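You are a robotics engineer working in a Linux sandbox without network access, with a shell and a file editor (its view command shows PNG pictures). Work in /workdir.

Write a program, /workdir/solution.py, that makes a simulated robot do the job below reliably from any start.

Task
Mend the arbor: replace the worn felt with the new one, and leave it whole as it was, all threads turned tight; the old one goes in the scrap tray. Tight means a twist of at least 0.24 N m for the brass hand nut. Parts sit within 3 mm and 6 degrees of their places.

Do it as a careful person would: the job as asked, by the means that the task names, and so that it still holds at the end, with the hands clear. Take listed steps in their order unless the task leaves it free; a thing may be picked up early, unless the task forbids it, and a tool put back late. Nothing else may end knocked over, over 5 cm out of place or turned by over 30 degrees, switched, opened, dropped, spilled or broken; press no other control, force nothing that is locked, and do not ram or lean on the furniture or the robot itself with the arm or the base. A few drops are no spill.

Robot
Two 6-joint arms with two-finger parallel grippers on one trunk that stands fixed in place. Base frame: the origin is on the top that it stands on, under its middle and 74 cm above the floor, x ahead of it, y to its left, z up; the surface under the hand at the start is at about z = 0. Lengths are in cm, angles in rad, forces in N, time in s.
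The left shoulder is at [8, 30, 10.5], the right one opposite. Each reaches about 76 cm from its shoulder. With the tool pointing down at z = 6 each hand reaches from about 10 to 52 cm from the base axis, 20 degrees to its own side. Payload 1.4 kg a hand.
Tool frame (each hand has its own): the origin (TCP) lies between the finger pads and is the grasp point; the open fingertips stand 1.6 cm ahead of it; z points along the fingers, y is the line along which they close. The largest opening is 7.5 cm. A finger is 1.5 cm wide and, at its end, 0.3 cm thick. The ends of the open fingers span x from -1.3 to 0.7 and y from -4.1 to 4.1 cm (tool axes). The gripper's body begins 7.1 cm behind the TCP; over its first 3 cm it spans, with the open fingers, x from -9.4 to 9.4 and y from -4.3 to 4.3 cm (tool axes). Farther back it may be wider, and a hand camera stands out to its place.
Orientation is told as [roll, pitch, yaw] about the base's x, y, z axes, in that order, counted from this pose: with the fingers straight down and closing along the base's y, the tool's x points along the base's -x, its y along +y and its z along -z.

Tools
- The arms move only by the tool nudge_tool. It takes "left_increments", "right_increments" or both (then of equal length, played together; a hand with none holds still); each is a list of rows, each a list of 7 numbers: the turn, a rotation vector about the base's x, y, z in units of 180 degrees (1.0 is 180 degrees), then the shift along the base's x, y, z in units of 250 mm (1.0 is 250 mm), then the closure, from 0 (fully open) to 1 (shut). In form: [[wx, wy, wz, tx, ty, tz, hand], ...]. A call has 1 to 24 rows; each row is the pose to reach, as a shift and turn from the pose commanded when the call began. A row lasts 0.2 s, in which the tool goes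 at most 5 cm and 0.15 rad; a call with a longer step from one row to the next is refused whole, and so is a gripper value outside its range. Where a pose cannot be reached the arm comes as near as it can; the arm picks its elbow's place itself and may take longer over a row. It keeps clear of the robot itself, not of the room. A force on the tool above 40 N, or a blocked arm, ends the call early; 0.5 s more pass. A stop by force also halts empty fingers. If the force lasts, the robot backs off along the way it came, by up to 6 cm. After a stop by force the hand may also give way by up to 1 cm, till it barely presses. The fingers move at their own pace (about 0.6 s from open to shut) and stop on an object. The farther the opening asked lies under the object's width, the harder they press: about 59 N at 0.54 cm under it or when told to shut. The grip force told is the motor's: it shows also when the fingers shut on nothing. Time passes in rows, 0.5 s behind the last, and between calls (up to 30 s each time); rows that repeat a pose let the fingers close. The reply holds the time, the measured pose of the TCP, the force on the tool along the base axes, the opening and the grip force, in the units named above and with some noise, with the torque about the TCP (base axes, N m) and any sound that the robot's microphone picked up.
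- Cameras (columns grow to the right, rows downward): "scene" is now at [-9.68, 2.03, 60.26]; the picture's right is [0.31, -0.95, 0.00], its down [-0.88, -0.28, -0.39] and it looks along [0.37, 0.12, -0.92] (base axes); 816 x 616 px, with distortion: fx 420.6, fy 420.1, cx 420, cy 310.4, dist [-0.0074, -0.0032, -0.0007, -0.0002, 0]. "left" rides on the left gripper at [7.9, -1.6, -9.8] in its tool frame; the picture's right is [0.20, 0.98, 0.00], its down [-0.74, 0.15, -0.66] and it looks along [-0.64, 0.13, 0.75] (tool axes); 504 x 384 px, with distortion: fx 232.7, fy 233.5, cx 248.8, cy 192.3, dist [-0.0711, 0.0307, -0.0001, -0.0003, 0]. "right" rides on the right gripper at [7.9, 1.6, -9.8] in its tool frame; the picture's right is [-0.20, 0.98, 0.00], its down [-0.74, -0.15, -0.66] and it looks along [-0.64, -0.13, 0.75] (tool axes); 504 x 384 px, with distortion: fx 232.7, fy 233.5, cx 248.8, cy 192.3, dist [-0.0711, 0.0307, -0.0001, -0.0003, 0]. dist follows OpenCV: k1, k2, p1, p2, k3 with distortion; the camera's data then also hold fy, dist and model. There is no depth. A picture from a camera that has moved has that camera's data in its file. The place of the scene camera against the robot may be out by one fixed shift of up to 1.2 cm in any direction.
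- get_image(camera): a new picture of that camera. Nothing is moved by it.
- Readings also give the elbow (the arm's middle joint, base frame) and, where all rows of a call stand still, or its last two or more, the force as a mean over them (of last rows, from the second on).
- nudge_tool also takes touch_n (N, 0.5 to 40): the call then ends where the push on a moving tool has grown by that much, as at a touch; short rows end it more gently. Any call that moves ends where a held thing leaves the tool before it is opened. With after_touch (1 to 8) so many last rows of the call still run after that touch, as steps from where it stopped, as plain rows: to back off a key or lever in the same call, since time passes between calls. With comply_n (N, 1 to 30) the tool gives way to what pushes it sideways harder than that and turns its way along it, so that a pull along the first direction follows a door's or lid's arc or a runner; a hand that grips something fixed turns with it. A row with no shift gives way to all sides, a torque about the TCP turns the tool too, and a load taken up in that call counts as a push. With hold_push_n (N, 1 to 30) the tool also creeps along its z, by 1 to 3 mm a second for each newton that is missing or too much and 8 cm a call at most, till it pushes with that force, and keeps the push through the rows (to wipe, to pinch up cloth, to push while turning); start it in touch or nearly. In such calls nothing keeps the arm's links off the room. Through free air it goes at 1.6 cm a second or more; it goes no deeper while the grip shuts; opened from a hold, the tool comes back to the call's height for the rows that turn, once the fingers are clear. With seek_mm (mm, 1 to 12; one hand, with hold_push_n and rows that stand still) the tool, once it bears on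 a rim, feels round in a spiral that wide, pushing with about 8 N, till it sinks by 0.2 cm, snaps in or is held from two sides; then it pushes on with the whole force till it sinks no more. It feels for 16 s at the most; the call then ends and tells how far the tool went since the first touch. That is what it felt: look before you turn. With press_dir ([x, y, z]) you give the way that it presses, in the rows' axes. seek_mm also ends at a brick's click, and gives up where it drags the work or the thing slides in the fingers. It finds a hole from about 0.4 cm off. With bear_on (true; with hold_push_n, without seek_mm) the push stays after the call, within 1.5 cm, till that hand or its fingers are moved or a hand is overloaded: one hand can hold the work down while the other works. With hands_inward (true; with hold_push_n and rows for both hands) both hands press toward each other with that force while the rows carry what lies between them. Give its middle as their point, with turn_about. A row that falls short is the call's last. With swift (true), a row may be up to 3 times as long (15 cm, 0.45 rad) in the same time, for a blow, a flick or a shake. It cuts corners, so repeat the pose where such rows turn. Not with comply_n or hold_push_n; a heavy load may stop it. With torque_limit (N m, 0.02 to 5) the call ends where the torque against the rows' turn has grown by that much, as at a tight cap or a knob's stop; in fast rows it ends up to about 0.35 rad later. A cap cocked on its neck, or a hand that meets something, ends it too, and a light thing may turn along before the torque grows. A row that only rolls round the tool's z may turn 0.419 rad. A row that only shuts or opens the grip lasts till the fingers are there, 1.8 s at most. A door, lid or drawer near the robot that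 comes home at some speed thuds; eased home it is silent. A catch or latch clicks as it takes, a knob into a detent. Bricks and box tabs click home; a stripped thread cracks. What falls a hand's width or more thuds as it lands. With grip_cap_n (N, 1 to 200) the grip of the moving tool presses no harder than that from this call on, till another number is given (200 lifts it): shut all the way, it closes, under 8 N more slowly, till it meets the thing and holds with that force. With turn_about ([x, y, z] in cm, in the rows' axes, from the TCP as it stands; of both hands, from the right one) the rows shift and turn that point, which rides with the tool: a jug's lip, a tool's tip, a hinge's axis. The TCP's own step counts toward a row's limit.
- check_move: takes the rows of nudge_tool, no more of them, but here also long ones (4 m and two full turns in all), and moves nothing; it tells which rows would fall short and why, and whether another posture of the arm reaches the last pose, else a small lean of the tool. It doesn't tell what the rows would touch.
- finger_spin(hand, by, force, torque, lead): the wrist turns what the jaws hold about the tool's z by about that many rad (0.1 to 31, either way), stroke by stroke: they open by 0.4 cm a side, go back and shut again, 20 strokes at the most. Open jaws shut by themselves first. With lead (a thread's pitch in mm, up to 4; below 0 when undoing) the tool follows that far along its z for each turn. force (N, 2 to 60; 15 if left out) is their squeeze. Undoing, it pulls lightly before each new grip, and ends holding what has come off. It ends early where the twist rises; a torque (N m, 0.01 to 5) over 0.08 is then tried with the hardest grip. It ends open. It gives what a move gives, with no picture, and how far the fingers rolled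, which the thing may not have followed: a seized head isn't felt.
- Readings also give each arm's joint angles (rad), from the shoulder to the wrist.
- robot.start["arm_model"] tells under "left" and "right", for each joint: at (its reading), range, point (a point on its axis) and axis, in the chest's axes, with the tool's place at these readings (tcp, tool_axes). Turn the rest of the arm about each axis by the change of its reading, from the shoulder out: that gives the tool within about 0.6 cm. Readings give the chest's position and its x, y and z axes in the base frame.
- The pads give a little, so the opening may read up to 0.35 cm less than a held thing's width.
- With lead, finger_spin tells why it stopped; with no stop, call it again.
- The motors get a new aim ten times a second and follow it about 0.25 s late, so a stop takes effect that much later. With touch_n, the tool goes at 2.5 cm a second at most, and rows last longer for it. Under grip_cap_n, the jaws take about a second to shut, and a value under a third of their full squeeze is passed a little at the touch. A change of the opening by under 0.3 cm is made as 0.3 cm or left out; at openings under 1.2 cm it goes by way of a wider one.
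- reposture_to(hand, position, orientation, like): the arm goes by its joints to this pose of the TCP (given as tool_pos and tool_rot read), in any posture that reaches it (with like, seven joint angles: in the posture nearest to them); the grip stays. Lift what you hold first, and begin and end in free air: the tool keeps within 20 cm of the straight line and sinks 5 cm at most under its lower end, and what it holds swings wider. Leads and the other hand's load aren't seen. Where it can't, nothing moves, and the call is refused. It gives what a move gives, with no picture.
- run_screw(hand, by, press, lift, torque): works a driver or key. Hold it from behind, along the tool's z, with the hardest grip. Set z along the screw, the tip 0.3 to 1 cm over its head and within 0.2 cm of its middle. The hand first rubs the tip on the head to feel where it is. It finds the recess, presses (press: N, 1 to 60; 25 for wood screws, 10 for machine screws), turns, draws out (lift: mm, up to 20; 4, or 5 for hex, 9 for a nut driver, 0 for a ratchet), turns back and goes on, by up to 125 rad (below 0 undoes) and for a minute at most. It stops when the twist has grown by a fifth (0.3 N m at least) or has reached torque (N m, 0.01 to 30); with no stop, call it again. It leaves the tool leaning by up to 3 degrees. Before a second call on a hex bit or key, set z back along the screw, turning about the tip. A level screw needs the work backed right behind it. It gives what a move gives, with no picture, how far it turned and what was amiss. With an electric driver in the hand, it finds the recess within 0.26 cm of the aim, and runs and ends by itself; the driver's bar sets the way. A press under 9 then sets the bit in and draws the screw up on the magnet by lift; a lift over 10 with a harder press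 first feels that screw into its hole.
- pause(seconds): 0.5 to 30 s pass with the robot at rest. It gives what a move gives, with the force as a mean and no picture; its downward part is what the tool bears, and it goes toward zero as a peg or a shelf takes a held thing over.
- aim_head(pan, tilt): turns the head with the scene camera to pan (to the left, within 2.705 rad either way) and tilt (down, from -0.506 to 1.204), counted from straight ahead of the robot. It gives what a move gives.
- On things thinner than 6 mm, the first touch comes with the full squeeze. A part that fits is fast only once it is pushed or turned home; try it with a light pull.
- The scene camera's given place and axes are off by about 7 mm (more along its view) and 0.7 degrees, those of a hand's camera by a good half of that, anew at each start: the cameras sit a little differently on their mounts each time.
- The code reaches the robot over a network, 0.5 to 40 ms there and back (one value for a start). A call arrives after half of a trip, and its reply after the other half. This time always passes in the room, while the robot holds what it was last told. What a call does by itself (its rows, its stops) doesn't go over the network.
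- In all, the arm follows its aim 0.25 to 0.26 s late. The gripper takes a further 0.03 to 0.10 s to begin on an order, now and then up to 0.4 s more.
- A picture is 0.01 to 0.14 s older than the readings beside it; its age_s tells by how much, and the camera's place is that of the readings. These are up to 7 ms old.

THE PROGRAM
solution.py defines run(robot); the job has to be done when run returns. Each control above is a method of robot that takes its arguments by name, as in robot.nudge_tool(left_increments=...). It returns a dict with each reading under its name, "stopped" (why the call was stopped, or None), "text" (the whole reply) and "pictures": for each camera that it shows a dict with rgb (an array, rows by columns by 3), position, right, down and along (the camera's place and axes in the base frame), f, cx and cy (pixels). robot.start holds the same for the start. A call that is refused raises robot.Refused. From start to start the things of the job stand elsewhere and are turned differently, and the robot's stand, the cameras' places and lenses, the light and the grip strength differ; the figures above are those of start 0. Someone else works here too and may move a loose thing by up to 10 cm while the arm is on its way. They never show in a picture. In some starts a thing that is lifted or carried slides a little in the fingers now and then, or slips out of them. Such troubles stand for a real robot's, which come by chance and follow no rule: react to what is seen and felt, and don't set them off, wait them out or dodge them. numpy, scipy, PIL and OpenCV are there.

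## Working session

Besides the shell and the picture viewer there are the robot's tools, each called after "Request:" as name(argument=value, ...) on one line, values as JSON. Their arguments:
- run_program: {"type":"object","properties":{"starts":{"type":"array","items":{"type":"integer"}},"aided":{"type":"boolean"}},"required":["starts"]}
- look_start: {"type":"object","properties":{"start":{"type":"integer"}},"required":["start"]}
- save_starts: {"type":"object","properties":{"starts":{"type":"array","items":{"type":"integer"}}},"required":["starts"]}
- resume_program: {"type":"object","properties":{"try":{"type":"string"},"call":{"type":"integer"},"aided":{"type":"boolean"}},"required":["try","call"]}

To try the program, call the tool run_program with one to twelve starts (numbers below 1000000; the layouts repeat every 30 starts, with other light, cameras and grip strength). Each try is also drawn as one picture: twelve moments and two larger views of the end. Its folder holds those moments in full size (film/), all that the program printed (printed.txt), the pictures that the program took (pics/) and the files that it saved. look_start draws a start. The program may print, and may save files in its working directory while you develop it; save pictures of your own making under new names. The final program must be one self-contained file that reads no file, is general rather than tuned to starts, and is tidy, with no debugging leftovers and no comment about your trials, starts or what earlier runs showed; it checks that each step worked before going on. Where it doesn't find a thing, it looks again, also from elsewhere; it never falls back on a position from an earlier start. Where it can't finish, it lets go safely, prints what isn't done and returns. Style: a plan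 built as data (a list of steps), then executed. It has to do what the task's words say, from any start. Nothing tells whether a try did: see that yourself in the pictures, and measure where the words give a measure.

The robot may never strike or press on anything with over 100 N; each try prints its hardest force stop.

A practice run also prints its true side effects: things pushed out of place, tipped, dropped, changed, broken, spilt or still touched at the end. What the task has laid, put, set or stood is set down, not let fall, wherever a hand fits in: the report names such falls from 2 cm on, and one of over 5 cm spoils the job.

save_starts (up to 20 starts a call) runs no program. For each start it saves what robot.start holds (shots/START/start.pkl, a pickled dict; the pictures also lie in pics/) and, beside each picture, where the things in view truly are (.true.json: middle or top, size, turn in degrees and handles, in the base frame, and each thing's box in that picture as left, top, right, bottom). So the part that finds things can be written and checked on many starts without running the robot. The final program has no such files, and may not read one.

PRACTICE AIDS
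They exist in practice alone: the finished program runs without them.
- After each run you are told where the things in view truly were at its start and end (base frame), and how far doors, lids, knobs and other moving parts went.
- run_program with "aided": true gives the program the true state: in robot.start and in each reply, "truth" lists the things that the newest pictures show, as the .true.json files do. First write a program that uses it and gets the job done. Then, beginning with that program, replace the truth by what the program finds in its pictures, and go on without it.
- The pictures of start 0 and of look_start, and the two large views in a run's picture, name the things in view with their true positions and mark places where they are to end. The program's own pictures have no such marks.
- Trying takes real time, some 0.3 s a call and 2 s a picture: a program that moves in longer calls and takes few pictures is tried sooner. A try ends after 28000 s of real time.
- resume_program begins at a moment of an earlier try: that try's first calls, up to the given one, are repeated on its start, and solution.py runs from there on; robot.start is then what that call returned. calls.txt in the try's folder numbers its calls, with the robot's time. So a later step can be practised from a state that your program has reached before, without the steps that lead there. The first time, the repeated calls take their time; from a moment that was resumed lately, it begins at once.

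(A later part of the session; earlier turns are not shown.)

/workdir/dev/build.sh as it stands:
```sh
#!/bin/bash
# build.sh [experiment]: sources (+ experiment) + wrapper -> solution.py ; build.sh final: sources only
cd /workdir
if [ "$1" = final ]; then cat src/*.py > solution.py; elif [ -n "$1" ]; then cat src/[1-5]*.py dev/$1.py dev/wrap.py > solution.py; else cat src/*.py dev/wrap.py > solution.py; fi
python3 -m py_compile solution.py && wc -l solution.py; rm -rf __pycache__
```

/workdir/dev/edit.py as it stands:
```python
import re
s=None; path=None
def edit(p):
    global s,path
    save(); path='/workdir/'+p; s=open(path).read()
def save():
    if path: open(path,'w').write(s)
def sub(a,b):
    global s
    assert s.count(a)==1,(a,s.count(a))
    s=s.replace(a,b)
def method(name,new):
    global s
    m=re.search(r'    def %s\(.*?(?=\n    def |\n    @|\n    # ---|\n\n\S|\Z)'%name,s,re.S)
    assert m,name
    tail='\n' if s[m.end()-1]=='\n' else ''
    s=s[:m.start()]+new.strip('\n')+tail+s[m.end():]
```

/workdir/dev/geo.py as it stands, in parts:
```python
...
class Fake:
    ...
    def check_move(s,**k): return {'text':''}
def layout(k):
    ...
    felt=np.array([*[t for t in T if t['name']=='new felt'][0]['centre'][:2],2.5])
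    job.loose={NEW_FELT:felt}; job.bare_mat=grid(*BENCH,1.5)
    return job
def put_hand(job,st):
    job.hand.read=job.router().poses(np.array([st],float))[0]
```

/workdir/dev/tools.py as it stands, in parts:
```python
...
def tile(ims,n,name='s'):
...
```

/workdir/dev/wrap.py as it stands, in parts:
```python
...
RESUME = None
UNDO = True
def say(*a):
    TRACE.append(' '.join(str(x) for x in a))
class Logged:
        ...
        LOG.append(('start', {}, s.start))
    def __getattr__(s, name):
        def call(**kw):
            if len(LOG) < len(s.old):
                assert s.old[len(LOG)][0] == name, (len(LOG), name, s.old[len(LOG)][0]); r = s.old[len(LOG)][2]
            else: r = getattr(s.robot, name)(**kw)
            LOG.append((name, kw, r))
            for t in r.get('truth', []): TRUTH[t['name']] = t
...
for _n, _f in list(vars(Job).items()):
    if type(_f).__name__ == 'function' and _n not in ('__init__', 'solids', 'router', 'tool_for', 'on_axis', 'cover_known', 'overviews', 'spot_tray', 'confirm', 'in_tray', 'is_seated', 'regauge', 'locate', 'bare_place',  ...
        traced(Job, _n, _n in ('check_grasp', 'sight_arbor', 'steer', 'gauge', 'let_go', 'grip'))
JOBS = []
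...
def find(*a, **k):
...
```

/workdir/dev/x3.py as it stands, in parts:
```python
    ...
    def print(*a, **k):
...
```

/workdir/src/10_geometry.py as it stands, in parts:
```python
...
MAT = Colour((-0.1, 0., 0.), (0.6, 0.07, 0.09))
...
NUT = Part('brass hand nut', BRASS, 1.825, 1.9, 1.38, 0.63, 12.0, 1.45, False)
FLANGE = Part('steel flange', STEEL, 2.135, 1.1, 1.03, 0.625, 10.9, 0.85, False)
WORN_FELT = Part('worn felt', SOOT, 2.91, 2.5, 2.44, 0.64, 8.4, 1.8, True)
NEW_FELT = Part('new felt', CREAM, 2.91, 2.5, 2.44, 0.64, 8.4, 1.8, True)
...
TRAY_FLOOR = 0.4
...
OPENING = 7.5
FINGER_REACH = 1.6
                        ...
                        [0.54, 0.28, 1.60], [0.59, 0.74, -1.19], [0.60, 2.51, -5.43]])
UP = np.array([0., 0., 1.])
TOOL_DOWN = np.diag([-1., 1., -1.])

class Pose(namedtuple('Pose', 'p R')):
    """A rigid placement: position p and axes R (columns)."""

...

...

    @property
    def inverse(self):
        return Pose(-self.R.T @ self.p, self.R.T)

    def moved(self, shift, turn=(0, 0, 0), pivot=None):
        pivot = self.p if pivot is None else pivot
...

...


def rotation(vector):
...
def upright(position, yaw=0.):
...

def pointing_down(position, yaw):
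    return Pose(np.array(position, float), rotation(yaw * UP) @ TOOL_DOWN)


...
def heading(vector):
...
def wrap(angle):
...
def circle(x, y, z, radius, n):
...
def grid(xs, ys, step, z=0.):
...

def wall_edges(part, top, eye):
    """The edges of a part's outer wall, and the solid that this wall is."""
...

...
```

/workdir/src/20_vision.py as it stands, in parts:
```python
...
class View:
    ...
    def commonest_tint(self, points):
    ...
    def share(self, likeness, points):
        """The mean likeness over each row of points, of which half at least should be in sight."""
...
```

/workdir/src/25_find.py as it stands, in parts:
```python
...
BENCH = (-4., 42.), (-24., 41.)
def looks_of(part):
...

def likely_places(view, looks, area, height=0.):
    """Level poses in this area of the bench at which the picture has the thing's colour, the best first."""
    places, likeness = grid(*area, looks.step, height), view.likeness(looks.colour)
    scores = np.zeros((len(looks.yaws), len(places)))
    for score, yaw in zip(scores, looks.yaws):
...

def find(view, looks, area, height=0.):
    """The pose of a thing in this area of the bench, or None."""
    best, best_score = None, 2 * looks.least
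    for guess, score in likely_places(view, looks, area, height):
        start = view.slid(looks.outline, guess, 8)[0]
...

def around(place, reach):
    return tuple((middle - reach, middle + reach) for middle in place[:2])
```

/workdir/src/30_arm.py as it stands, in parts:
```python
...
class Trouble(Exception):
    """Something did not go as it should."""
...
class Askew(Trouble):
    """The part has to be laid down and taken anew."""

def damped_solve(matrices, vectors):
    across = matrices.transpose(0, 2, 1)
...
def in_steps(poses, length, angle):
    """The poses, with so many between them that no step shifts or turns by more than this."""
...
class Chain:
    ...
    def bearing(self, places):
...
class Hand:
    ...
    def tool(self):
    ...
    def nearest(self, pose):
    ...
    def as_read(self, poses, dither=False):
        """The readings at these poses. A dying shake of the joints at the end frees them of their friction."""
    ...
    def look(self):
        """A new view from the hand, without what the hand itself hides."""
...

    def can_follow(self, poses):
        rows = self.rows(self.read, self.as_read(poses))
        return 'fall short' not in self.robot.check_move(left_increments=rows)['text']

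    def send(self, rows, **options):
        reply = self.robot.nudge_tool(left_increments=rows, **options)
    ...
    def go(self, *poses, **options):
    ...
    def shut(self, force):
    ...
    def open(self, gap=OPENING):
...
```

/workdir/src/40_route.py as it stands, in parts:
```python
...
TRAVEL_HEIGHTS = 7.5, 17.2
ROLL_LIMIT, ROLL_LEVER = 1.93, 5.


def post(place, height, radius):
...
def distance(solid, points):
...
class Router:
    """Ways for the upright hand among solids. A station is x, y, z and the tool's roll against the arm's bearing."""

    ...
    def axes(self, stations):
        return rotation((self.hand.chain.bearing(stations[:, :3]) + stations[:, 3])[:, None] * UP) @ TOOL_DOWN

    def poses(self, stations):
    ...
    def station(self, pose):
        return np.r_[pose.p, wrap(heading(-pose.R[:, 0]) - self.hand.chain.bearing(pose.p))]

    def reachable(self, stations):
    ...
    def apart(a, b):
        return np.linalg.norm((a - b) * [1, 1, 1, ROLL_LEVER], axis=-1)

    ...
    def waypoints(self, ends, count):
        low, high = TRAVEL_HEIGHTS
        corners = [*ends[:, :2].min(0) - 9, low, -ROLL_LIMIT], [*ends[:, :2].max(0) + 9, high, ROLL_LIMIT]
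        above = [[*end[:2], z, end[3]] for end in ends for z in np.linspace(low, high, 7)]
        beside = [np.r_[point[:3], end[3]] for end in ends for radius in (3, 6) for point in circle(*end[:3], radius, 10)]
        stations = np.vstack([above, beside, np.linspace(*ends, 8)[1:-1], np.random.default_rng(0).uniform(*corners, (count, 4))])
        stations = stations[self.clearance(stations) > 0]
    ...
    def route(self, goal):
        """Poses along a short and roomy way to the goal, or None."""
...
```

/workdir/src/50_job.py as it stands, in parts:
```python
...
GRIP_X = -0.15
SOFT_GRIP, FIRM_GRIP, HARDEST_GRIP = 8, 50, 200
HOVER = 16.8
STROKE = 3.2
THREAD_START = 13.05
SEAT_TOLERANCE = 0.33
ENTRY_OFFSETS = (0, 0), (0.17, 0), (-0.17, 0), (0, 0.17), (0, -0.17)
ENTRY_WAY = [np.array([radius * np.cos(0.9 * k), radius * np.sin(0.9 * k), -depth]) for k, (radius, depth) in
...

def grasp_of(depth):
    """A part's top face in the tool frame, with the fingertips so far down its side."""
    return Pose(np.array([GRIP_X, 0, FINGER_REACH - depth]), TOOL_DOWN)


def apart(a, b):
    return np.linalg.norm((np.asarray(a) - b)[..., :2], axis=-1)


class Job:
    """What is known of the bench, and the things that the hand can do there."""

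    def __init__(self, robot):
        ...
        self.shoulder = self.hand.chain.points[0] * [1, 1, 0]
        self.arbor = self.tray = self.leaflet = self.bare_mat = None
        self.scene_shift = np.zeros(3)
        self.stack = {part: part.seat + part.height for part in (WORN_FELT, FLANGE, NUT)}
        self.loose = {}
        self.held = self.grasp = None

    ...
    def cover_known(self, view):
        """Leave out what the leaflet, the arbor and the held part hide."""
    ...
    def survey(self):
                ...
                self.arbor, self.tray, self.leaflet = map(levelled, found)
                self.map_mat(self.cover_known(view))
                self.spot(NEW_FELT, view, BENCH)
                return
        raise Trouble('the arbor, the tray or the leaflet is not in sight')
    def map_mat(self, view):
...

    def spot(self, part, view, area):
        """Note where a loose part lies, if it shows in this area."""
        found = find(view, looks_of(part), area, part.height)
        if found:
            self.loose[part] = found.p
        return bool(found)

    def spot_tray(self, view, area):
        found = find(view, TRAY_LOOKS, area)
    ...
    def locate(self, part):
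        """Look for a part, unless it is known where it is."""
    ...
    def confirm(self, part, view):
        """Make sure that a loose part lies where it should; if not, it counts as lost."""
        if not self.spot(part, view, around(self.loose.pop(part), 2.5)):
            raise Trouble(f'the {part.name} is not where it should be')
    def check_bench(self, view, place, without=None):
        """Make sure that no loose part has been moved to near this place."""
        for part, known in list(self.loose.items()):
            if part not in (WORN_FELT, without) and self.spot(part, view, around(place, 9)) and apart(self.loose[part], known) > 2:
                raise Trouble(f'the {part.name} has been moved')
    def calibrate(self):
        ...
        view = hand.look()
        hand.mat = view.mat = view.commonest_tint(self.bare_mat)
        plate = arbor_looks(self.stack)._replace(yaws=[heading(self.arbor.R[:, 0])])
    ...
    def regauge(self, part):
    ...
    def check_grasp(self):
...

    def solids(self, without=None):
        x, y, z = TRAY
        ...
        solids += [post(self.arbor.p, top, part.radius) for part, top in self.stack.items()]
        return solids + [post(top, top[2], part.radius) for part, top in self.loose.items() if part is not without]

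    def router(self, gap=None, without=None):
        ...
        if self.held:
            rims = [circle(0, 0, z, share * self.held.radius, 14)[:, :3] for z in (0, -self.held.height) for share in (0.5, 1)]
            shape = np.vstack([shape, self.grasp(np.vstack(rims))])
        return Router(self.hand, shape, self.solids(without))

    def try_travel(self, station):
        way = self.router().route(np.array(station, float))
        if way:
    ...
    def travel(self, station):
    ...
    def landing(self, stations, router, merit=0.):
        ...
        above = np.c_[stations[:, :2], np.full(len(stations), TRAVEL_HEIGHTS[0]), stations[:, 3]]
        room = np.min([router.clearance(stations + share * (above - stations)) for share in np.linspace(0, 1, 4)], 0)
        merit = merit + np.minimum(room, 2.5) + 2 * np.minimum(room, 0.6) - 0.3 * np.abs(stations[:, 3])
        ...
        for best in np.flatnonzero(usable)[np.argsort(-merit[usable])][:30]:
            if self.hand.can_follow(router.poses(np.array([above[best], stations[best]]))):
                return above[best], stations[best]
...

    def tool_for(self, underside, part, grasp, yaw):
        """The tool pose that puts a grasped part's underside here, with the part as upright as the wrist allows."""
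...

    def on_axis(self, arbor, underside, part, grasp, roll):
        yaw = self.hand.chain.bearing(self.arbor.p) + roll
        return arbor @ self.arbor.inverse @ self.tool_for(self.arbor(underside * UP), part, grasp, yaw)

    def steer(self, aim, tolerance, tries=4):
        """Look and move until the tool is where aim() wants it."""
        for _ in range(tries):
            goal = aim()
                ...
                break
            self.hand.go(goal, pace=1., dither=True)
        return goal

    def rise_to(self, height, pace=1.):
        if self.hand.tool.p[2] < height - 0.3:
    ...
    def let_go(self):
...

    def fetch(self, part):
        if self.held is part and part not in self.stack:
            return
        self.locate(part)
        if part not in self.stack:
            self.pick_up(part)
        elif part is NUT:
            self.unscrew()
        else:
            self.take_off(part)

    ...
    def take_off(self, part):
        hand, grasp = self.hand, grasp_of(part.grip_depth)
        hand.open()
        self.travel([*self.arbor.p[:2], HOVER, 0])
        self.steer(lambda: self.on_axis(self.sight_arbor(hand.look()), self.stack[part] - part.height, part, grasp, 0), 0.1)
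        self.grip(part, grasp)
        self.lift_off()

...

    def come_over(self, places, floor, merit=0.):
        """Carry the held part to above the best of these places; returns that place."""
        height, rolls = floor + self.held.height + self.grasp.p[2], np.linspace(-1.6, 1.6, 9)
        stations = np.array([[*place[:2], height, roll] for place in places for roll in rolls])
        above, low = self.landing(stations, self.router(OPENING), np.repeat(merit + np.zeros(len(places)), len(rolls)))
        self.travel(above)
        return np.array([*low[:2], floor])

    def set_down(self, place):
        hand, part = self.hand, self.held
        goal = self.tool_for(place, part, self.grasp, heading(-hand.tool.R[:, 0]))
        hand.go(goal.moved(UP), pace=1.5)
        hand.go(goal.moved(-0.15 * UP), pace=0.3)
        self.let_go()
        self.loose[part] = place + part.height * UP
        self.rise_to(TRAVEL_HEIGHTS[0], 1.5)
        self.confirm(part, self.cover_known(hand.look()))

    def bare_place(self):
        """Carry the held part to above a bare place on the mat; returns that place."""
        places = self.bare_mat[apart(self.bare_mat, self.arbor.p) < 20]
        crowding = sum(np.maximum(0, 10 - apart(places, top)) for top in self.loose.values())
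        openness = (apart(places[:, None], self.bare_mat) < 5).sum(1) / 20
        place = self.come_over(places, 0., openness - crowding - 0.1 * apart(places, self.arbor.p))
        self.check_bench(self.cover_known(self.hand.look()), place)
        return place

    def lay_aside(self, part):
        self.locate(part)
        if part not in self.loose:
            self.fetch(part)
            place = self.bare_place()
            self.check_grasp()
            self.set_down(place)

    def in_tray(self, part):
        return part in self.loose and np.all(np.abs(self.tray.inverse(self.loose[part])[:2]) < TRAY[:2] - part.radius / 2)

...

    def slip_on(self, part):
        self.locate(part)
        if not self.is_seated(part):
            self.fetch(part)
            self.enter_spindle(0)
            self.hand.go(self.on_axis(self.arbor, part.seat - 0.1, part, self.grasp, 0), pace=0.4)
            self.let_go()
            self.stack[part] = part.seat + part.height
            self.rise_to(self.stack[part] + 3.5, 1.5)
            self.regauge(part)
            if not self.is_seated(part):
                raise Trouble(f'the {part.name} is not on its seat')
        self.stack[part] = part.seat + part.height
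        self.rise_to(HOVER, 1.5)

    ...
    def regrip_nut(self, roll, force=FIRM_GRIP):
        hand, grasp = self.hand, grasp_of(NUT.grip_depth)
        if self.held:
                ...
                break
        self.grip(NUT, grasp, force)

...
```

```bash
cd /workdir; cp -r src /tmp/src_037; cat > /tmp/ed.py <<'E'
exec(open('/workdir/dev/edit.py').read())
edit('src/10_geometry.py')
sub('''def pointing_down(position, yaw):
    return Pose(np.array(position, float), rotation(yaw * UP) @ TOOL_DOWN)
''','''def pointing_down(yaw, lean=0.):
    """Tool axes for fingers that point down, but for a lean about the line along which they close."""
    return rotation(np.multiply.outer(yaw, UP)) @ TOOL_DOWN @ rotation(np.multiply.outer(lean, SIDEWAYS))


def tilt_in(axes, direction):
    """How far a direction is tilted, about the tool's y, from pointing back along the fingers."""
    local = direction @ axes
    return np.arctan2(-local[..., 0], -local[..., 2])
''')
sub("UP = np.array([0., 0., 1.])\n","SIDEWAYS, UP = np.eye(3)[1:]\n")
sub('''def wall_edges(part, top, eye):''','''def middle_of(part, pose):
    return pose(-part.wall / 2 * UP)


def rims_of(part, pose, shares=(1,)):
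    return pose(np.vstack([circle(0, 0, z, share * part.radius, 16)[:, :3] for z in (0, -part.height) for share in shares]))


def wall_edges(part, top, eye):''')
edit('src/30_arm.py')
sub('''def damped_solve(''','''class OutOfReach(Trouble):
    """The hand cannot get to a place."""


def damped_solve(''')
method('can_follow','''
    def can_follow(self, poses):
        rows = self.rows(self.read, self.as_read(poses[::-1 - len(poses) // self.ROWS][::-1]))
        return 'fall short' not in self.robot.check_move(left_increments=rows)['text']
''')
edit('src/40_route.py')
sub("ROLL_LIMIT, ROLL_LEVER = 1.93, 5.\n","ROLL_LIMIT = 1.93\nLEVERS = np.array([1, 1, 1, 5, 10])\n")
sub('''"""Ways for the upright hand among solids. A station is x, y, z and the tool's roll against the arm's bearing."""''',
    '''"""Ways for the hand among solids. A station is x, y, z, the tool's roll against the arm's bearing, and its lean."""''')
sub("return rotation((self.hand.chain.bearing(stations[:, :3]) + stations[:, 3])[:, None] * UP) @ TOOL_DOWN",
    "return pointing_down(self.hand.chain.bearing(stations[:, :3]) + stations[:, 3], stations[:, 4])")
sub("self.hand.chain.bearing(pose.p))]","self.hand.chain.bearing(pose.p)), np.arcsin(pose.R[2, 0])]")
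method('clearance','''
    def points(self, stations):
        return stations[:, None, :3] + self.shape @ self.axes(stations).transpose(0, 2, 1)

    def clearance(self, stations):
        points = self.points(stations)
        return np.min([distance(solid, points).min(1) for solid in self.solids], 0)
''')
sub("(a - b) * [1, 1, 1, ROLL_LEVER]","(a - b) * LEVERS")
sub("low, -ROLL_LIMIT], [*ends[:, :2].max(0) + 9, high, ROLL_LIMIT]","low, -ROLL_LIMIT, 0], [*ends[:, :2].max(0) + 9, high, ROLL_LIMIT, 0]")
sub("above = [[*end[:2], z, end[3]] for end in ends for z in np.linspace(low, high, 7)]","above = [[*end[:2], z, end[3], lean] for end in ends for z in np.linspace(low, high, 7) for lean in {0, end[4].round(1)}]")
sub("np.r_[point[:3], end[3]]","np.r_[point[:3], end[3:]]")
sub("(count, 4)","(count, 5)")
edit('src/50_job.py')
sub("HOVER = 16.8\n","HOVER = 16.8\nPICKING_LEANS = np.array([0, -0.35, 0.35, -0.7, 0.7])\nLEAN_LIMIT = 0.7\nTOPPLE = 0.9  # a part that is let go with less tilt than this falls flat\n")
sub('''def grasp_of(depth):
    """A part's top face in the tool frame, with the fingertips so far down its side."""
    return Pose(np.array([GRIP_X, 0, FINGER_REACH - depth]), TOOL_DOWN)
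''','''def grasp_of(part, depth=None, tilt=0.):
    """A part's top face in the tool frame, with the fingertips so far down its side."""
    square = Pose(np.array([GRIP_X, 0, FINGER_REACH - (depth or part.grip_depth)]), TOOL_DOWN)
    return square.moved(0, tilt * SIDEWAYS, middle_of(part, square))
''')
sub("self.arbor = self.tray = self.leaflet = self.bare_mat = None","self.arbor = self.tray = self.leaflet = None")
sub("        self.loose = {}\n","        self.loose, self.cluttered, self.tried = {}, [], []\n")
sub("                self.map_mat(self.cover_known(view))\n                self.spot(NEW_FELT, view, BENCH)\n","                self.spot(NEW_FELT, self.cover_known(view), BENCH)\n")
method('map_mat','''
    def free_places(self):
        """Places on the mat, and how far each is from the nearest thing or from the end of the arm's reach."""
        places = grid(*BENCH, 1.)
        room = [distance(solid, places) for solid in self.solids()] + [apart(places, place) for place in self.cluttered]
        room = np.min([*room, REACH - apart(places, self.shoulder)], 0)
        return places[room > 3], room[room > 3]
''')
sub("HOVER = 16.8\n","HOVER = 16.8\nREACH = 46.\n")
method('spot','''
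    def spot(self, part, view, area):
        """Note how a loose part lies, if it shows in this area."""
        found = find_part(view, part, area, [pose.p for other, pose in self.loose.items() if other is not part])
        if found:
            self.loose[part] = found
        return bool(found)
''')
sub("around(self.loose.pop(part), 2.5)","around(self.loose.pop(part).p, 2.5)")
sub("apart(self.loose[part], known) > 2","apart(self.loose[part].p, known.p) > 2")
sub("view.commonest_tint(self.bare_mat)","view.commonest_tint(self.free_places()[0])")
sub("        return solids + [post(top, top[2], part.radius) for part, top in self.loose.items() if part is not without]",
    """        return solids + [post(middle_of(part, pose), rims_of(part, pose)[:, 2].max(), part.radius)
                         for part, pose in self.loose.items() if part is not without]""")
sub("""            rims = [circle(0, 0, z, share * self.held.radius, 14)[:, :3] for z in (0, -self.held.height) for share in (0.5, 1)]
            shape = np.vstack([shape, self.grasp(np.vstack(rims))])
""","""            shape = np.vstack([shape, rims_of(self.held, self.grasp, (0.5, 1))])
""")
sub("route(np.array(station, float))","route(np.r_[station, 0.])")
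method('landing','''
    def come_above(self, stations, router, merit):
        """Go to above the best of these low stations to which the hand can come straight down; returns its number."""
        above = stations.copy()
        above[:, 2] = np.maximum(TRAVEL_HEIGHTS[0], stations[:, 2] + 4.2)
        room = np.min([router.clearance(stations + share * (above - stations)) for share in np.linspace(0, 1, 4)], 0)
        usable = (room > 0.1) & (router.points(stations)[..., 2].min(1) > -0.1) & router.reachable(stations) & router.reachable(above)
        merit = np.where(usable, merit + np.minimum(room, 2.5) + 2 * np.minimum(room, 0.6) - 0.3 * np.abs(stations[:, 3]), -np.inf)
        for _ in range(min(12, usable.sum())):
            best = merit.argmax()
            way = self.router().route(above[best])
            if way and self.hand.can_follow(way + router.poses(stations[[best]])):
                self.hand.go(*way, pace=3.2)
                return best
            merit -= nearness(stations, stations[best])
            merit[best] = -np.inf
        raise OutOfReach('the hand cannot get down there')
''')
sub('''def apart(a, b):
    return np.linalg.norm((np.asarray(a) - b)[..., :2], axis=-1)
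''','''def apart(a, b):
    return np.linalg.norm((np.asarray(a) - b)[..., :2], axis=-1)


def nearness(stations, other):
    return 2 * np.exp(-(Router.apart(stations, other) / 2.5) ** 2)
''')
method('tool_for','''
    def tool_for(self, place, lever, axes):
        """The tool pose that puts this point of the tool frame at the place, with these axes as far as the wrist allows."""
        axes = self.hand.nearest(Pose(place - axes @ lever, axes)).R
        return Pose(place - axes @ lever, axes)
''')
method('on_axis','''
    def on_axis(self, arbor, underside, part, grasp, roll):
        """The tool pose that has a grasped part upright on the arbor's axis, with its underside at this height."""
        axes = pointing_down(self.hand.chain.bearing(self.arbor.p) + roll)
        axes = rotation(np.cross(axes @ grasp.R[:, 2], UP)) @ axes
        return arbor @ self.arbor.inverse @ self.tool_for(self.arbor(underside * UP), grasp(-part.height * UP), axes)
''')
sub('''            self.hand.go(goal, pace=1., dither=True)
''','''            self.hand.go(goal, pace=1., dither=True)
            if self.hand.force[2] > 12:
                raise Trouble('the hand has met something')
''')
method('grip','''
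    def grip(self, part, depth=None, axis=UP, force=None):
        self.hand.shut(force or (SOFT_GRIP if part.soft else FIRM_GRIP))
        if not 0.8 < self.hand.gap / (2 * part.radius) < 1.04:
            raise Trouble(f'the fingers did not close on the {part.name}')
        self.held, self.grasp = part, grasp_of(part, depth, tilt_in(self.hand.tool.R, axis))
''')
method('fetch','''
    def fetch(self, part):
        self.locate(part)
        if part in self.loose:
            self.pick_up(part)
        elif part in self.stack:
            self.unscrew() if part is NUT else self.take_off(part)
        if abs(self.slant) > 0.17:
            raise Askew(f'the {part.name} lies slanted in the fingers')
''')
sub('''    def solids(self, without=None):''','''    @property
    def slant(self):
        return tilt_in(np.eye(3), self.grasp.R[:, 2])

    def solids(self, without=None):''')
sub("hand, grasp = self.hand, grasp_of(part.grip_depth)\n        hand.open()\n","hand, grasp = self.hand, grasp_of(part)\n        hand.open()\n")
sub("        self.grip(part, grasp)\n        self.lift_off()","        self.grip(part)\n        self.lift_off()")
method('pick_up','''
    def come_to_pick(self, part):
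        """Go to above a loose part, turned so that the fingers can close across it; returns the station and the depth."""
        router, lying = self.router(without=part), self.loose[part]
        rolls, leans, depths = np.array(list(product(np.linspace(-ROLL_LIMIT, ROLL_LIMIT, 39), PICKING_LEANS, {part.grip_depth, 0.8}))).T
        stations = np.c_[np.tile(middle_of(part, lying), (len(rolls), 1)), rolls, leans]
        axes = router.axes(stations)
        stations[:, :3] -= np.einsum('nij,nj->ni', axes, [middle_of(part, grasp_of(part, depth)) for depth in depths])
        skew, slant = np.abs(axes[:, :, 1] @ lying.R[:, 2]), np.abs(tilt_in(axes, lying.R[:, 2]))
        merit = depths - 5 * np.abs(leans) - 8 * np.maximum(0, slant - LEAN_LIMIT - TOPPLE) - 8 * skew
        merit -= sum(nearness(stations, other) for other in self.tried)
        square = np.flatnonzero(skew < 0.3)
        best = square[self.come_above(stations[square], router, merit[square])]
        self.tried.append(stations[best])
        return stations[best], depths[best]

    def pick_up(self, part):
        hand = self.hand
        hand.open(2 * part.radius + 1.7)
        station, depth = self.come_to_pick(part)
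        axes, height = self.router().axes(station[None])[0], hand.tool.p[2]

        def aim(above):
            view = self.cover_known(hand.look())
            self.check_bench(view, station, part)
            self.confirm(part, view)
            if abs(axes[:, 1] @ self.loose[part].R[:, 2]) > 0.4:
                raise Trouble(f'the {part.name} lies otherwise than it seemed')
            return self.tool_for(middle_of(part, self.loose[part]) + above * UP, middle_of(part, grasp_of(part, depth)), axes)
        clear = rims_of(part, self.loose[part])[:, 2].max() + FINGER_REACH + 0.5 - station[2]
        hand.go(self.steer(lambda: aim(clear), 0.15).moved(-clear * UP), pace=0.6)
        hand.go(aim(0), pace=0.6)
        self.grip(part, depth, self.loose[part].R[:, 2])
        del self.loose[part]
        self.rise_to(height)
        self.check_grasp()
''')
method('come_over','''
    def come_over(self, places, floor, merit=0.):
        """Carry the held part to above the best of these places, as upright as can be; returns that place."""
        lean = np.clip(-self.slant, -LEAN_LIMIT, LEAN_LIMIT)
        height = floor - (rims_of(self.held, self.grasp) @ pointing_down(0., lean).T)[:, 2].min()
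        rolls = np.linspace(-1.6, 1.6, 9)
        stations = np.array([[*place[:2], height, roll, lean] for place in places for roll in rolls])
        best = self.come_above(stations, self.router(OPENING), np.repeat(merit + np.zeros(len(places)), len(rolls)))
        return np.array([*stations[best, :2], floor])
''')
method('set_down','''
    def set_down(self, place):
        hand, part, height = self.hand, self.held, self.hand.tool.p[2]
        axes = pointing_down(heading(-hand.tool.R[:, 0]), np.clip(-self.slant, -LEAN_LIMIT, LEAN_LIMIT))
        goal = self.tool_for(place, middle_of(part, self.grasp), axes)
        goal = goal.moved((place[2] - rims_of(part, goal @ self.grasp)[:, 2].min()) * UP)
        hand.go(goal.moved(UP), pace=1.5)
        hand.go(goal.moved(-0.15 * UP), pace=0.3)
        self.loose[part] = goal @ self.grasp
        self.let_go()
        self.rise_to(height, 1.5)
        self.confirm(part, self.cover_known(hand.look()))
''')
method('bare_place','''
    def bare_place(self):
        """Carry the held part to above a bare and roomy place on the mat; returns that place."""
        patch = np.vstack([circle(0, 0, 0, radius, 8 * radius)[:, :3] for radius in (1, 2, 3)])
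        for _ in range(4):
            places, room = self.free_places()
            merit = np.minimum(room, 8) - 0.2 * apart(places, self.arbor.p)
            best = np.argsort(-merit)[:120:3]
            place = self.come_over(places[best], 0., merit[best])
            view = self.cover_known(self.check_grasp())
            if view.share(view.likeness(MAT), (place + patch)[None])[0] > 0.8:
                return place
            self.check_bench(view, place)
            self.cluttered.append(place)
        raise Trouble('there is no bare place on the mat')
''')
method('lay_aside','''
    def lay_aside(self, part):
        self.fetch(part)
        self.set_down(self.bare_place())
''')
sub("self.tray.inverse(self.loose[part])[:2]","self.tray.inverse(self.loose[part].p)[:2]")
sub('''        self.locate(part)
        if self.in_tray(part):
            return
        self.fetch(part)
''','''        try:
            self.fetch(part)
        except OutOfReach:
            if self.in_tray(part):
                return
            raise
''')
method('slip_on','''
    def slip_on(self, part):
        self.fetch(part)
        self.enter_spindle(0)
        self.hand.go(self.on_axis(self.arbor, part.seat - 0.1, part, self.grasp, 0), pace=0.4)
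        self.let_go()
        self.stack[part] = part.seat + part.height
        self.rise_to(self.stack[part] + 3.5, 1.5)
        self.regauge(part)
        if not self.is_seated(part):
            raise Trouble(f'the {part.name} is not on its seat')
        self.stack[part] = part.seat + part.height
        self.rise_to(HOVER, 1.5)
''')
sub("grasp_of(NUT.grip_depth)","grasp_of(NUT)")
sub("self.grip(NUT, grasp, force)","self.grip(NUT, force=force)")
edit('src/25_find.py')
sub('''def likely_places(view, looks, area, height=0.):
    """Level poses in this area of the bench at which the picture has the thing's colour, the best first."""
    places, likeness = grid(*area, looks.step, height), view.likeness(looks.colour)
''','''def likely_places(view, looks, area, height=0., taken=()):
    """Level poses in this area of the bench at which the picture has the thing's colour, the best first."""
    places, likeness = grid(*area, looks.step, height), view.likeness(looks.colour)
    for place in taken:
        places = places[np.linalg.norm(places - place, axis=1) > 2]
''')
sub('''def find(view, looks, area, height=0.):''','''def find(view, looks, area, height=0., taken=()):''')
sub("in likely_places(view, looks, area, height):","in likely_places(view, looks, area, height, taken):")
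sub('''def around(''','''def find_part(view, part, area, taken):
    return find(view, looks_of(part), area, part.height, taken)


def around(''')
edit('dev/wrap.py')
sub("'map_mat', 'landing', 'fetch'","'free_places', 'fetch'")
sub("UNDO = True\n","UNDO = True\nDROPS, DROP_RATE = 0, 0.025\n")
sub('''            else: r = getattr(s.robot, name)(**kw)
''','''            else: r = s.maybe_drop(kw) if name == 'nudge_tool' else getattr(s.robot, name)(**kw)
''')
sub('''    def __getattr__(s, name):
        def call''','''    def maybe_drop(s, kw):
        job, rows = JOBS[0] if JOBS else None, kw['left_increments']
        if not hasattr(s, 'rng') or 'rng' not in vars(s): s.rng, s.drops = np.random.default_rng(), 0
        if job and job.held and job.held not in job.stack and s.drops < DROPS and rows[-1][6] == 1 and len(rows) > 1 and job.hand.tool.p[2] > 2:
            hits = np.flatnonzero(s.rng.random(len(rows)) < DROP_RATE * (0.3 if np.linalg.norm(rows[-1][3:6]) < 0.08 else 1))
            if len(hits):
                k = hits[0]; s.drops += 1
                new = [list(r) for r in rows[:k + 3]]
                for r in new[k:]: r[6] = max(0, 1 - (job.hand.gap + 1.2) / 7.5)
                r = s.robot.nudge_tool(left_increments=new)
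                r = s.robot.pause(seconds=1.); r['text'] += '\\nDROPPED: the held thing left the tool'; r['stopped'] = 'left the tool'
                return r
        return s.robot.nudge_tool(**kw)
    def __getattr__(s, name):
        def call''')
sub("if not hasattr(s, 'rng') or 'rng' not in vars(s)","if 'rng' not in vars(s)")
save()
E
python3 /tmp/ed.py; sed -i 's/job.loose={NEW_FELT:felt}; job.bare_mat=grid(\*BENCH,1.5)/job.loose={NEW_FELT:upright(felt)}/; s/np.array(\[st\],float))\[0\]/np.array([[*st,0][:5]],float))[0]/' dev/geo.py; sed -i 's/grasp_of(NUT.grip_depth)/grasp_of(NUT)/' dev/xlib.py; dev/build.sh; cat /tmp/g.py
```

```text
1580 solution.py
exec(open('/workdir/dev/geo.py').read())
def go(job,goal,name):
    t=time.time(); R=job.router(); way=R.route(np.array(goal,float))
    if not way: return f'{name}:FAIL({time.time()-t:.0f}s)'
    st=np.array([R.station(p) for p in in_steps([job.hand.tool]+way,.7,.1)]); room=R.clearance(st); put_hand(job,goal)
    return '%s:%.1f/%.1f/%.1f L%d %.0fs'%(name,room[0],room.min(),room[-1],R.apart(st[1:],st[:-1]).sum(),time.time()-t)
for k in map(int,sys.argv[1:]):
    job=layout(k); out=[]; hand=job.hand
    out.append(go(job,[17,10.5,HOVER,0],'cal')); out.append(go(job,[19,7,HOVER,1.4],'+')); out.append(go(job,[19,7,HOVER,-1.4],'-'))
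    job.stack={}; put_hand(job,[19,7,HOVER,0]); job.held,job.grasp,hand.gap=WORN_FELT,grasp_of(1.8),5.8
    job.travel=lambda st: out.append(go(job,st,'tray')); job.come_over([job.tray.p],TRAY_FLOOR)
    job.held=None; hand.gap=7.5; part=NEW_FELT
    rolls=np.linspace(-ROLL_LIMIT,ROLL_LIMIT,39); depths=np.array([1.8,.8])
    st=np.array([[*job.loose[part]+(FINGER_REACH-d)*UP,r] for d in depths for r in rolls])
    above,low=job.landing(st,job.router(without=part),np.repeat(depths,39)); out.append('low %.1f r%.1f z%.1f'%(job.router(without=part).clearance(low[None])[0],low[3],low[2]))
    out.append(go(job,above,'felt')); job.loose={}; job.held,job.grasp,hand.gap=part,grasp_of(1.8),5.8
    out.append(go(job,[19,7,HOVER+.3,0],'back'))
    print(k,*out,flush=True)
```

```bash
cd /workdir; cat > /tmp/g.py <<'E'
exec(open('/workdir/dev/geo.py').read())
for k in map(int,sys.argv[1:]):
    job=layout(k); out=[]; hand=job.hand; t0=time.time()
    def go(*way,**kw):
        R=job.router(); st=np.array([R.station(p) for p in in_steps([hand.tool,*way],.7,.1)]); room=R.clearance(st)
        hand.read=way[-1]; out.append('(%.1f)'%room.min())
    hand.go=go
    def hold(part): job.held,job.grasp,hand.gap=part,grasp_of(part),2*part.radius
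    try:
        for part in (NUT,FLANGE):
            del job.stack[part]; put_hand(job,[19,7,HOVER,0]); hold(part)
            places, room = job.free_places(); merit = np.minimum(room, 8) - 0.2 * apart(places, job.arbor.p); best = np.argsort(-merit)[:120:3]
            p=job.come_over(places[best],0.,merit[best]); job.loose[part]=upright(p+part.height*UP); job.held=None; hand.gap=7.5
            out.append('%s room %.1f'%(p[:2],room[apart(places,p).argmin()])); job.travel([19,7,HOVER,0])
        job.stack={}; hold(WORN_FELT); job.come_over([job.tray.p],TRAY_FLOOR); job.held=None
        for part in (NEW_FELT,FLANGE,NUT):
            hand.gap=min(7.5,2*part.radius+1.7); st,d=job.come_to_pick(part); out.append('%s r%.1f l%.2f d%.1f %.1f'%(part.name[:3],st[3],st[4],d,job.router(without=part).clearance(st[None])[0]))
            del job.loose[part]; hold(part); job.travel([19,7,HOVER+.3,0]); job.held=None; job.stack[part]=part.seat+part.height
    except Trouble as e: out.append('FAIL %s'%e)
    print(k,*out,'%.0fs'%(time.time()-t0),flush=True)
E
(timeout 570 python3 /tmp/g.py $(seq 0 2 29) > /tmp/o1 2>&1 &  timeout 570 python3 /tmp/g.py $(seq 1 2 29) > /tmp/o2 2>&1; wait); sort -n /tmp/o1 /tmp/o2
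```

```text
0 (1.3) [28. 27.] room 8.5 (2.1) (1.5) [-3. 14.] room 8.2 (2.1) (1.1) (2.4) new r0.9 l0.00 d1.8 2.8 (1.3) (2.1) ste r-0.6 l0.00 d0.8 2.6 (1.9) (2.1) bra r0.0 l0.00 d1.4 5.3 (1.5) 7s
1 (1.3) [27. 26.] room 8.3 (2.1) (1.5) [-3. 14.] room 8.2 (2.1) (1.1) (2.7) new r0.7 l0.00 d1.8 2.7 (1.2) (2.1) ste r-0.6 l0.00 d0.8 2.6 (1.9) (2.1) bra r0.3 l0.00 d1.4 3.0 (1.7) 6s
2 (1.3) [25. 30.] room 8.3 (2.1) (1.5) [16. 19.] room 6.3 (2.1) (1.1) (2.9) new r0.7 l0.00 d1.8 2.8 (1.4) (2.1) ste r0.8 l0.00 d0.8 2.7 (1.7) (2.1) bra r0.0 l0.00 d1.4 2.7 (1.7) 6s
3 (1.3) [22. 21.] room 8.1 (2.2) (1.5) [26. 30.] room 8.0 (2.1) (1.1) (2.5) new r0.5 l-0.35 d1.8 1.3 (1.4) (2.1) ste r0.0 l0.00 d0.8 3.6 (1.7) (2.1) bra r0.2 l0.00 d1.4 2.6 (1.6) 6s
4 (1.3) [-3. 14.] room 8.2 (2.1) (1.4) [24. 31.] room 8.1 (2.1) (1.1) (2.8) new r0.5 l0.00 d1.8 2.8 (1.3) (2.1) ste r0.3 l0.00 d0.8 2.9 (1.7) (2.1) bra r-0.6 l0.00 d1.4 2.6 (1.7) 6s
5 (1.3) [17. 21.] room 6.7 (2.1) (1.5) [-3. 14.] room 8.2 (2.1) (1.1) (2.6) new r0.8 l0.00 d1.8 2.8 (1.2) (2.1) ste r-0.6 l0.00 d0.8 2.6 (1.9) (2.1) bra r0.6 l0.00 d1.4 2.6 (1.5) 6s
6 (1.3) [18. 20.] room 6.9 (2.2) (1.5) [-4. 15.] room 8.3 (2.1) (1.1) (2.9) new r-1.1 l0.00 d1.8 2.9 (1.3) (2.1) ste r-0.7 l0.00 d0.8 3.1 (1.9) (2.0) bra r0.5 l0.00 d1.4 2.6 (1.7) 6s
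7 (1.3) [22. 21.] room 8.5 (2.2) (1.5) [-3. 14.] room 8.2 (2.1) (1.1) (2.9) new r0.9 l0.00 d1.8 2.0 (1.4) (2.1) ste r-0.6 l0.00 d0.8 2.6 (1.9) (2.1) bra r0.2 l0.00 d1.4 2.6 (1.6) 6s
8 (1.3) [19. 22.] room 8.2 (2.2) (1.5) [-3. 13.] room 8.3 (2.1) (1.1) (2.0) new r-1.6 l0.00 d1.8 0.6 (1.4) (2.1) ste r-0.7 l0.00 d0.8 2.7 (1.9) (2.1) bra r0.6 l0.00 d1.4 3.4 (1.7) 6s
9 (1.3) [-3. 14.] room 8.2 (2.1) (1.4) [20. 33.] room 8.7 (2.2) (1.1) (2.8) new r-0.7 l0.00 d1.8 2.5 (1.2) (2.1) ste r0.6 l0.00 d0.8 2.4 (1.9) (2.1) bra r-0.6 l0.00 d1.4 2.6 (1.7) 6s
10 (1.3) [19. 19.] room 6.5 (2.2) (1.5) [-3. 14.] room 8.2 (2.1) (1.1) (2.7) new r0.5 l0.00 d1.8 3.1 (1.2) (2.1) ste r-0.6 l0.00 d0.8 2.6 (1.8) (2.1) bra r0.5 l0.00 d1.4 2.6 (1.7) 6s
11 (1.3) [23. 29.] room 8.2 (2.1) (1.5) [-4. 14.] room 8.9 (2.1) (1.1) (2.7) new r1.6 l0.00 d1.8 2.3 (1.4) (2.1) ste r-0.6 l0.00 d0.8 3.1 (1.9) (2.1) bra r0.4 l0.00 d1.4 2.8 (1.7) 6s
12 (1.3) [22. 21.] room 8.5 (2.2) (1.5) [-3. 14.] room 8.2 (2.1) (1.1) (2.9) new r0.8 l0.00 d1.8 2.5 (1.4) (2.1) ste r-0.6 l0.00 d0.8 2.6 (1.9) (2.1) bra r0.2 l0.00 d1.4 2.6 (1.6) 6s
13 (1.3) [22. 21.] room 8.5 (2.2) (1.5) [-3. 14.] room 8.2 (2.1) (1.1) (2.3) new r-1.3 l0.00 d1.8 0.8 (1.4) (2.1) ste r-0.6 l0.00 d0.8 2.6 (1.9) (2.1) bra r0.2 l0.00 d1.4 2.6 (1.6) 6s
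14 (1.3) [-3. 13.] room 8.3 (2.1) (1.5) [21. 32.] room 8.9 (2.2) (1.1) (1.7) new r0.7 l0.00 d1.8 1.0 (1.3) (2.1) ste r0.6 l0.00 d0.8 3.3 (1.8) (2.1) bra r-0.6 l0.00 d1.4 2.6 (1.7) 6s
15 (1.3) [17. 19.] room 6.2 (2.1) (1.5) [-3. 14.] room 8.2 (2.1) (1.1) (2.9) new r0.0 l0.00 d1.8 3.3 (1.3) (2.1) ste r-0.6 l0.00 d0.8 2.6 (1.9) (2.1) bra r0.6 l0.00 d1.4 2.6 (1.7) 6s
16 (1.3) [30.  5.] room 6.5 (2.1) (1.5) [-4. 14.] room 9.0 (2.1) (1.1) (2.9) new r0.5 l0.00 d1.8 3.1 (1.3) (2.1) ste r-0.5 l0.00 d0.8 2.5 (1.9) (2.1) bra r-0.4 l0.00 d1.4 3.0 (1.7) 6s
17 (1.3) [-3. 13.] room 8.3 (2.1) (1.5) [18. 21.] room 6.8 (2.2) (1.1) (2.6) new r0.4 l0.00 d1.8 2.7 (1.3) (2.0) ste r1.2 l0.00 d0.8 2.8 (1.7) (2.1) bra r-0.6 l0.00 d1.4 2.6 (1.7) 6s
18 (1.3) [29. -2.] room 6.5 (2.1) (1.5) [-3. 14.] room 8.2 (2.1) (1.1) (2.9) new r0.8 l0.00 d1.8 2.5 (1.2) (2.1) ste r-0.6 l0.00 d0.8 2.6 (1.9) (2.1) bra r-0.6 l0.00 d1.4 3.0 (1.7) 6s
19 (1.3) [20. 28.] room 8.4 (2.2) (1.5) [31. 30.] room 9.4 (2.1) (1.1) (1.8) new r1.9 l0.00 d1.8 0.7 (1.4) (2.1) ste r0.0 l0.00 d0.8 4.1 (1.7) (2.1) bra r0.6 l0.00 d1.4 2.6 (1.7) 6s
20 (1.3) [22. 21.] room 7.9 (2.2) (1.5) [-3. 14.] room 8.2 (2.1) (1.1) (2.6) new r-1.0 l0.00 d1.8 1.1 (1.4) (2.1) ste r-0.6 l0.00 d0.8 2.6 (1.9) (2.1) bra r0.3 l0.00 d1.4 2.6 (1.7) 6s
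21 (1.3) [18. 20.] room 7.1 (2.2) (1.3) [21. 30.] room 8.2 (2.2) (1.1) (2.3) new r-0.9 l0.00 d1.8 0.8 (1.3) (2.1) ste r0.6 l0.00 d0.8 3.2 (1.7) (2.0) bra r0.8 l0.00 d1.4 2.6 (1.7) 6s
22 (1.3) [22. 21.] room 8.5 (2.2) (1.5) [26. 31.] room 8.7 (2.1) (1.1) (2.3) new r-0.9 l0.00 d1.8 2.2 (1.4) (2.1) ste r0.0 l0.00 d0.8 3.6 (1.7) (2.1) bra r0.2 l0.00 d1.4 2.6 (1.6) 7s
23 (1.3) [28. 27.] room 7.8 (2.1) (1.5) [-3. 14.] room 8.2 (2.1) (1.1) (2.8) new r0.5 l0.00 d1.8 3.1 (1.2) (2.1) ste r-0.6 l0.00 d0.8 2.6 (1.9) (2.1) bra r0.0 l0.00 d1.4 2.9 (1.5) 6s
24 (1.3) [19. 23.] room 7.7 (2.2) (1.5) [26. 30.] room 8.1 (2.1) (1.1) (2.9) new r-1.9 l0.00 d1.8 2.1 (1.4) (2.1) ste r0.0 l0.00 d0.8 3.8 (1.7) (2.1) bra r0.6 l0.00 d1.4 3.0 (1.5) 6s
25 (1.3) [-3. 14.] room 8.2 (2.1) (1.5) [26. 30.] room 7.8 (2.1) (1.1) (2.4) new r0.7 l0.00 d1.8 2.4 (1.2) (2.1) ste r0.0 l0.00 d0.8 3.5 (1.7) (2.1) bra r-0.6 l0.00 d1.4 2.6 (1.7) 7s
26 (1.3) [-3. 14.] room 8.2 (2.1) (1.5) [24. 33.] room 8.0 (2.1) (1.1) (2.8) new r0.6 l0.00 d1.8 2.8 (1.3) (2.1) ste r0.2 l0.00 d0.8 2.5 (1.8) (2.1) bra r-0.6 l0.00 d1.4 2.6 (1.7) 6s
27 (1.3) [22. 21.] room 8.5 (2.2) (1.5) [-3. 14.] room 8.2 (2.1) (1.1) (2.3) new r-1.5 l0.00 d1.8 1.2 (1.4) (2.1) ste r-0.6 l0.00 d0.8 2.6 (1.9) (2.1) bra r0.2 l0.00 d1.4 2.6 (1.6) 6s
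28 (1.3) [-3. 14.] room 8.2 (2.1) (1.5) [20. 30.] room 8.5 (2.1) (1.1) (2.7) new r1.4 l0.00 d1.8 1.8 (1.3) (2.1) ste r0.6 l0.00 d0.8 2.5 (1.7) (2.1) bra r-0.6 l0.00 d1.4 2.6 (1.7) 6s
29 (1.3) [22. 21.] room 8.5 (2.2) (1.5) [-3. 14.] room 8.2 (2.1) (1.1) (2.5) new r-1.2 l0.00 d1.8 1.5 (1.4) (2.1) ste r-0.6 l0.00 d0.8 2.6 (1.9) (2.1) bra r0.2 l0.00 d1.4 2.6 (1.6) 6s
```

```bash
cd /workdir; cat > /tmp/ed.py <<'E'
exec(open('/workdir/dev/edit.py').read())
edit('src/50_job.py')
sub("the nearest thing or from the end of the arm's reach.","the nearest thing, the bench's edge or the end of the arm's reach.")
sub("np.min([*room, REACH","np.min([*room, places[:, 0] - BENCH[0][0], REACH")
save()
E
python3 /tmp/ed.py; (timeout 570 python3 /tmp/g.py $(seq 0 2 29) > /tmp/o1 2>&1 &  timeout 570 python3 /tmp/g.py $(seq 1 2 29) > /tmp/o2 2>&1; wait); sort -n /tmp/o1 /tmp/o2 | sed 's/([0-9.]*) //g; s/l0.00 //g' | cut -c1-130; dev/build.sh; sed -i 's/^UNDO = True/UNDO = False/' dev/wrap.py solution.py
```

```text
0 [29. 26.] room 9.0 [40. 23.] room 9.6 new r0.9 d1.8 2.8 ste r0.0 d0.8 4.0 bra r0.0 d1.4 4.3 7s
1 [27. 26.] room 8.3 [20. 33.] room 8.1 new r0.7 d1.8 2.7 ste r0.6 d0.8 2.4 bra r0.3 d1.4 3.0 6s
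2 [19. 27.] room 7.6 [16. 19.] room 6.3 new r0.7 d1.8 2.8 ste r0.8 d0.8 2.5 bra r0.7 d1.4 3.1 7s
3 [22. 21.] room 8.1 [28. 29.] room 7.9 new r0.5 l-0.35 d1.8 1.3 ste r-0.2 d0.8 2.6 bra r0.2 d1.4 2.6 7s
4 [26. 31.] room 9.1 [ 6. 12.] room 6.5 new r0.5 d1.8 2.8 ste r1.1 d0.8 1.6 bra r0.0 d1.4 3.5 7s
5 [17. 21.] room 6.7 [ 8. 13.] room 5.7 new r0.8 d1.8 2.8 ste r-0.7 d0.8 2.2 bra r0.6 d1.4 2.6 6s
6 [18. 20.] room 6.9 [28. -3.] room 6.2 new r-1.1 d1.8 2.9 ste r-1.7 d0.8 2.1 bra r0.5 d1.4 2.6 6s
7 [22. 21.] room 8.5 [22. 31.] room 8.2 new r0.9 d1.8 2.0 ste r0.5 d0.8 2.9 bra r0.2 d1.4 2.6 6s
8 [19. 22.] room 8.2 [23. 32.] room 8.3 new r-1.6 d1.8 0.6 ste r0.4 d0.8 2.9 bra r0.6 d1.4 3.4 7s
9 [21. 33.] room 7.8 [ 6. 12.] room 6.5 new r-0.7 d1.8 2.5 ste r1.1 d0.8 1.6 bra r0.7 d1.4 2.5 6s
10 [19. 19.] room 6.5 [35. 31.] room 10.2 new r0.5 d1.8 3.1 ste r0.0 d0.8 3.7 bra r0.5 d1.4 2.6 7s
11 [21. 29.] room 8.0 [28. -2.] room 5.7 new r1.6 d1.8 2.3 ste r1.0 d0.8 2.7 bra r0.6 d1.4 3.2 6s
12 [22. 21.] room 8.5 [27. 30.] room 8.5 new r0.8 d1.8 2.5 ste r0.0 d0.8 3.7 bra r0.2 d1.4 2.6 7s
13 [22. 21.] room 8.5 [20. 31.] room 8.4 new r-1.3 d1.8 0.8 ste r0.6 d0.8 2.5 bra r0.2 d1.4 2.6 6s
14 [21. 32.] room 8.9 [32. 35.] room 9.6 new r0.7 d1.8 1.0 ste r0.0 d0.8 3.8 bra r0.6 d1.4 3.3 6s
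15 [17. 19.] room 6.2 [25. 35.] room 8.0 new r0.0 d1.8 3.3 ste r0.0 d0.8 3.2 bra r0.6 d1.4 2.6 6s
16 [30.  1.] room 6.5 [20. 33.] room 8.0 new r0.5 d1.8 3.1 ste r0.6 d0.8 2.4 bra r-0.5 d1.4 3.0 6s
17 [34. 28.] room 8.3 [17. 21.] room 6.7 new r0.4 d1.8 2.7 ste r1.2 d0.8 2.9 bra r0.0 d1.4 4.8 6s
18 [29. -2.] room 6.5 [20. 31.] room 8.3 new r0.8 d1.8 2.5 ste r0.6 d0.8 2.5 bra r-0.6 d1.4 3.0 6s
19 [20. 28.] room 8.4 [31. 30.] room 9.4 new r1.9 d1.8 0.7 ste r0.0 d0.8 4.1 bra r0.6 d1.4 2.6 6s
20 [22. 21.] room 7.9 [20. 31.] room 8.4 new r-1.0 d1.8 1.1 ste r0.6 d0.8 2.5 bra r0.3 d1.4 2.6 6s
21 [18. 20.] room 7.1 [20. 30.] room 8.4 new r-0.9 d1.8 0.8 ste r0.6 d0.8 2.5 bra r0.8 d1.4 2.6 6s
22 [22. 21.] room 8.5 [26. 31.] room 8.7 new r-0.9 d1.8 2.2 ste r0.0 d0.8 3.6 bra r0.2 d1.4 2.6 7s
23 [28. 27.] room 7.8 [19. 32.] room 7.7 new r0.5 d1.8 3.1 ste r0.7 d0.8 3.0 bra r0.0 d1.4 2.9 6s
24 [19. 23.] room 7.7 [27. 29.] room 8.2 new r-1.9 d1.8 2.1 ste r0.0 d0.8 3.4 bra r0.6 d1.4 3.0 6s
25 [28. 30.] room 8.6 [ 6. 12.] room 6.5 new r0.7 d1.8 2.4 ste r1.1 d0.8 1.6 bra r0.0 d1.4 3.8 7s
26 [24. 33.] room 8.0 [ 6. 12.] room 6.5 new r0.6 d1.8 2.8 ste r1.1 d0.8 1.6 bra r0.2 d1.4 2.5 6s
27 [22. 21.] room 8.5 [25. 31.] room 8.6 new r-1.5 d1.8 1.2 ste r0.0 d0.8 2.8 bra r0.2 d1.4 2.6 6s
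28 [20. 30.] room 8.5 [29. 34.] room 8.0 new r1.4 d1.8 1.8 ste r0.0 d0.8 4.8 bra r0.6 d1.4 2.5 6s
29 [22. 21.] room 8.5 [20. 31.] room 8.4 new r-1.2 d1.8 1.5 ste r0.6 d0.8 2.5 bra r0.2 d1.4 2.6 6s
1580 solution.py
```

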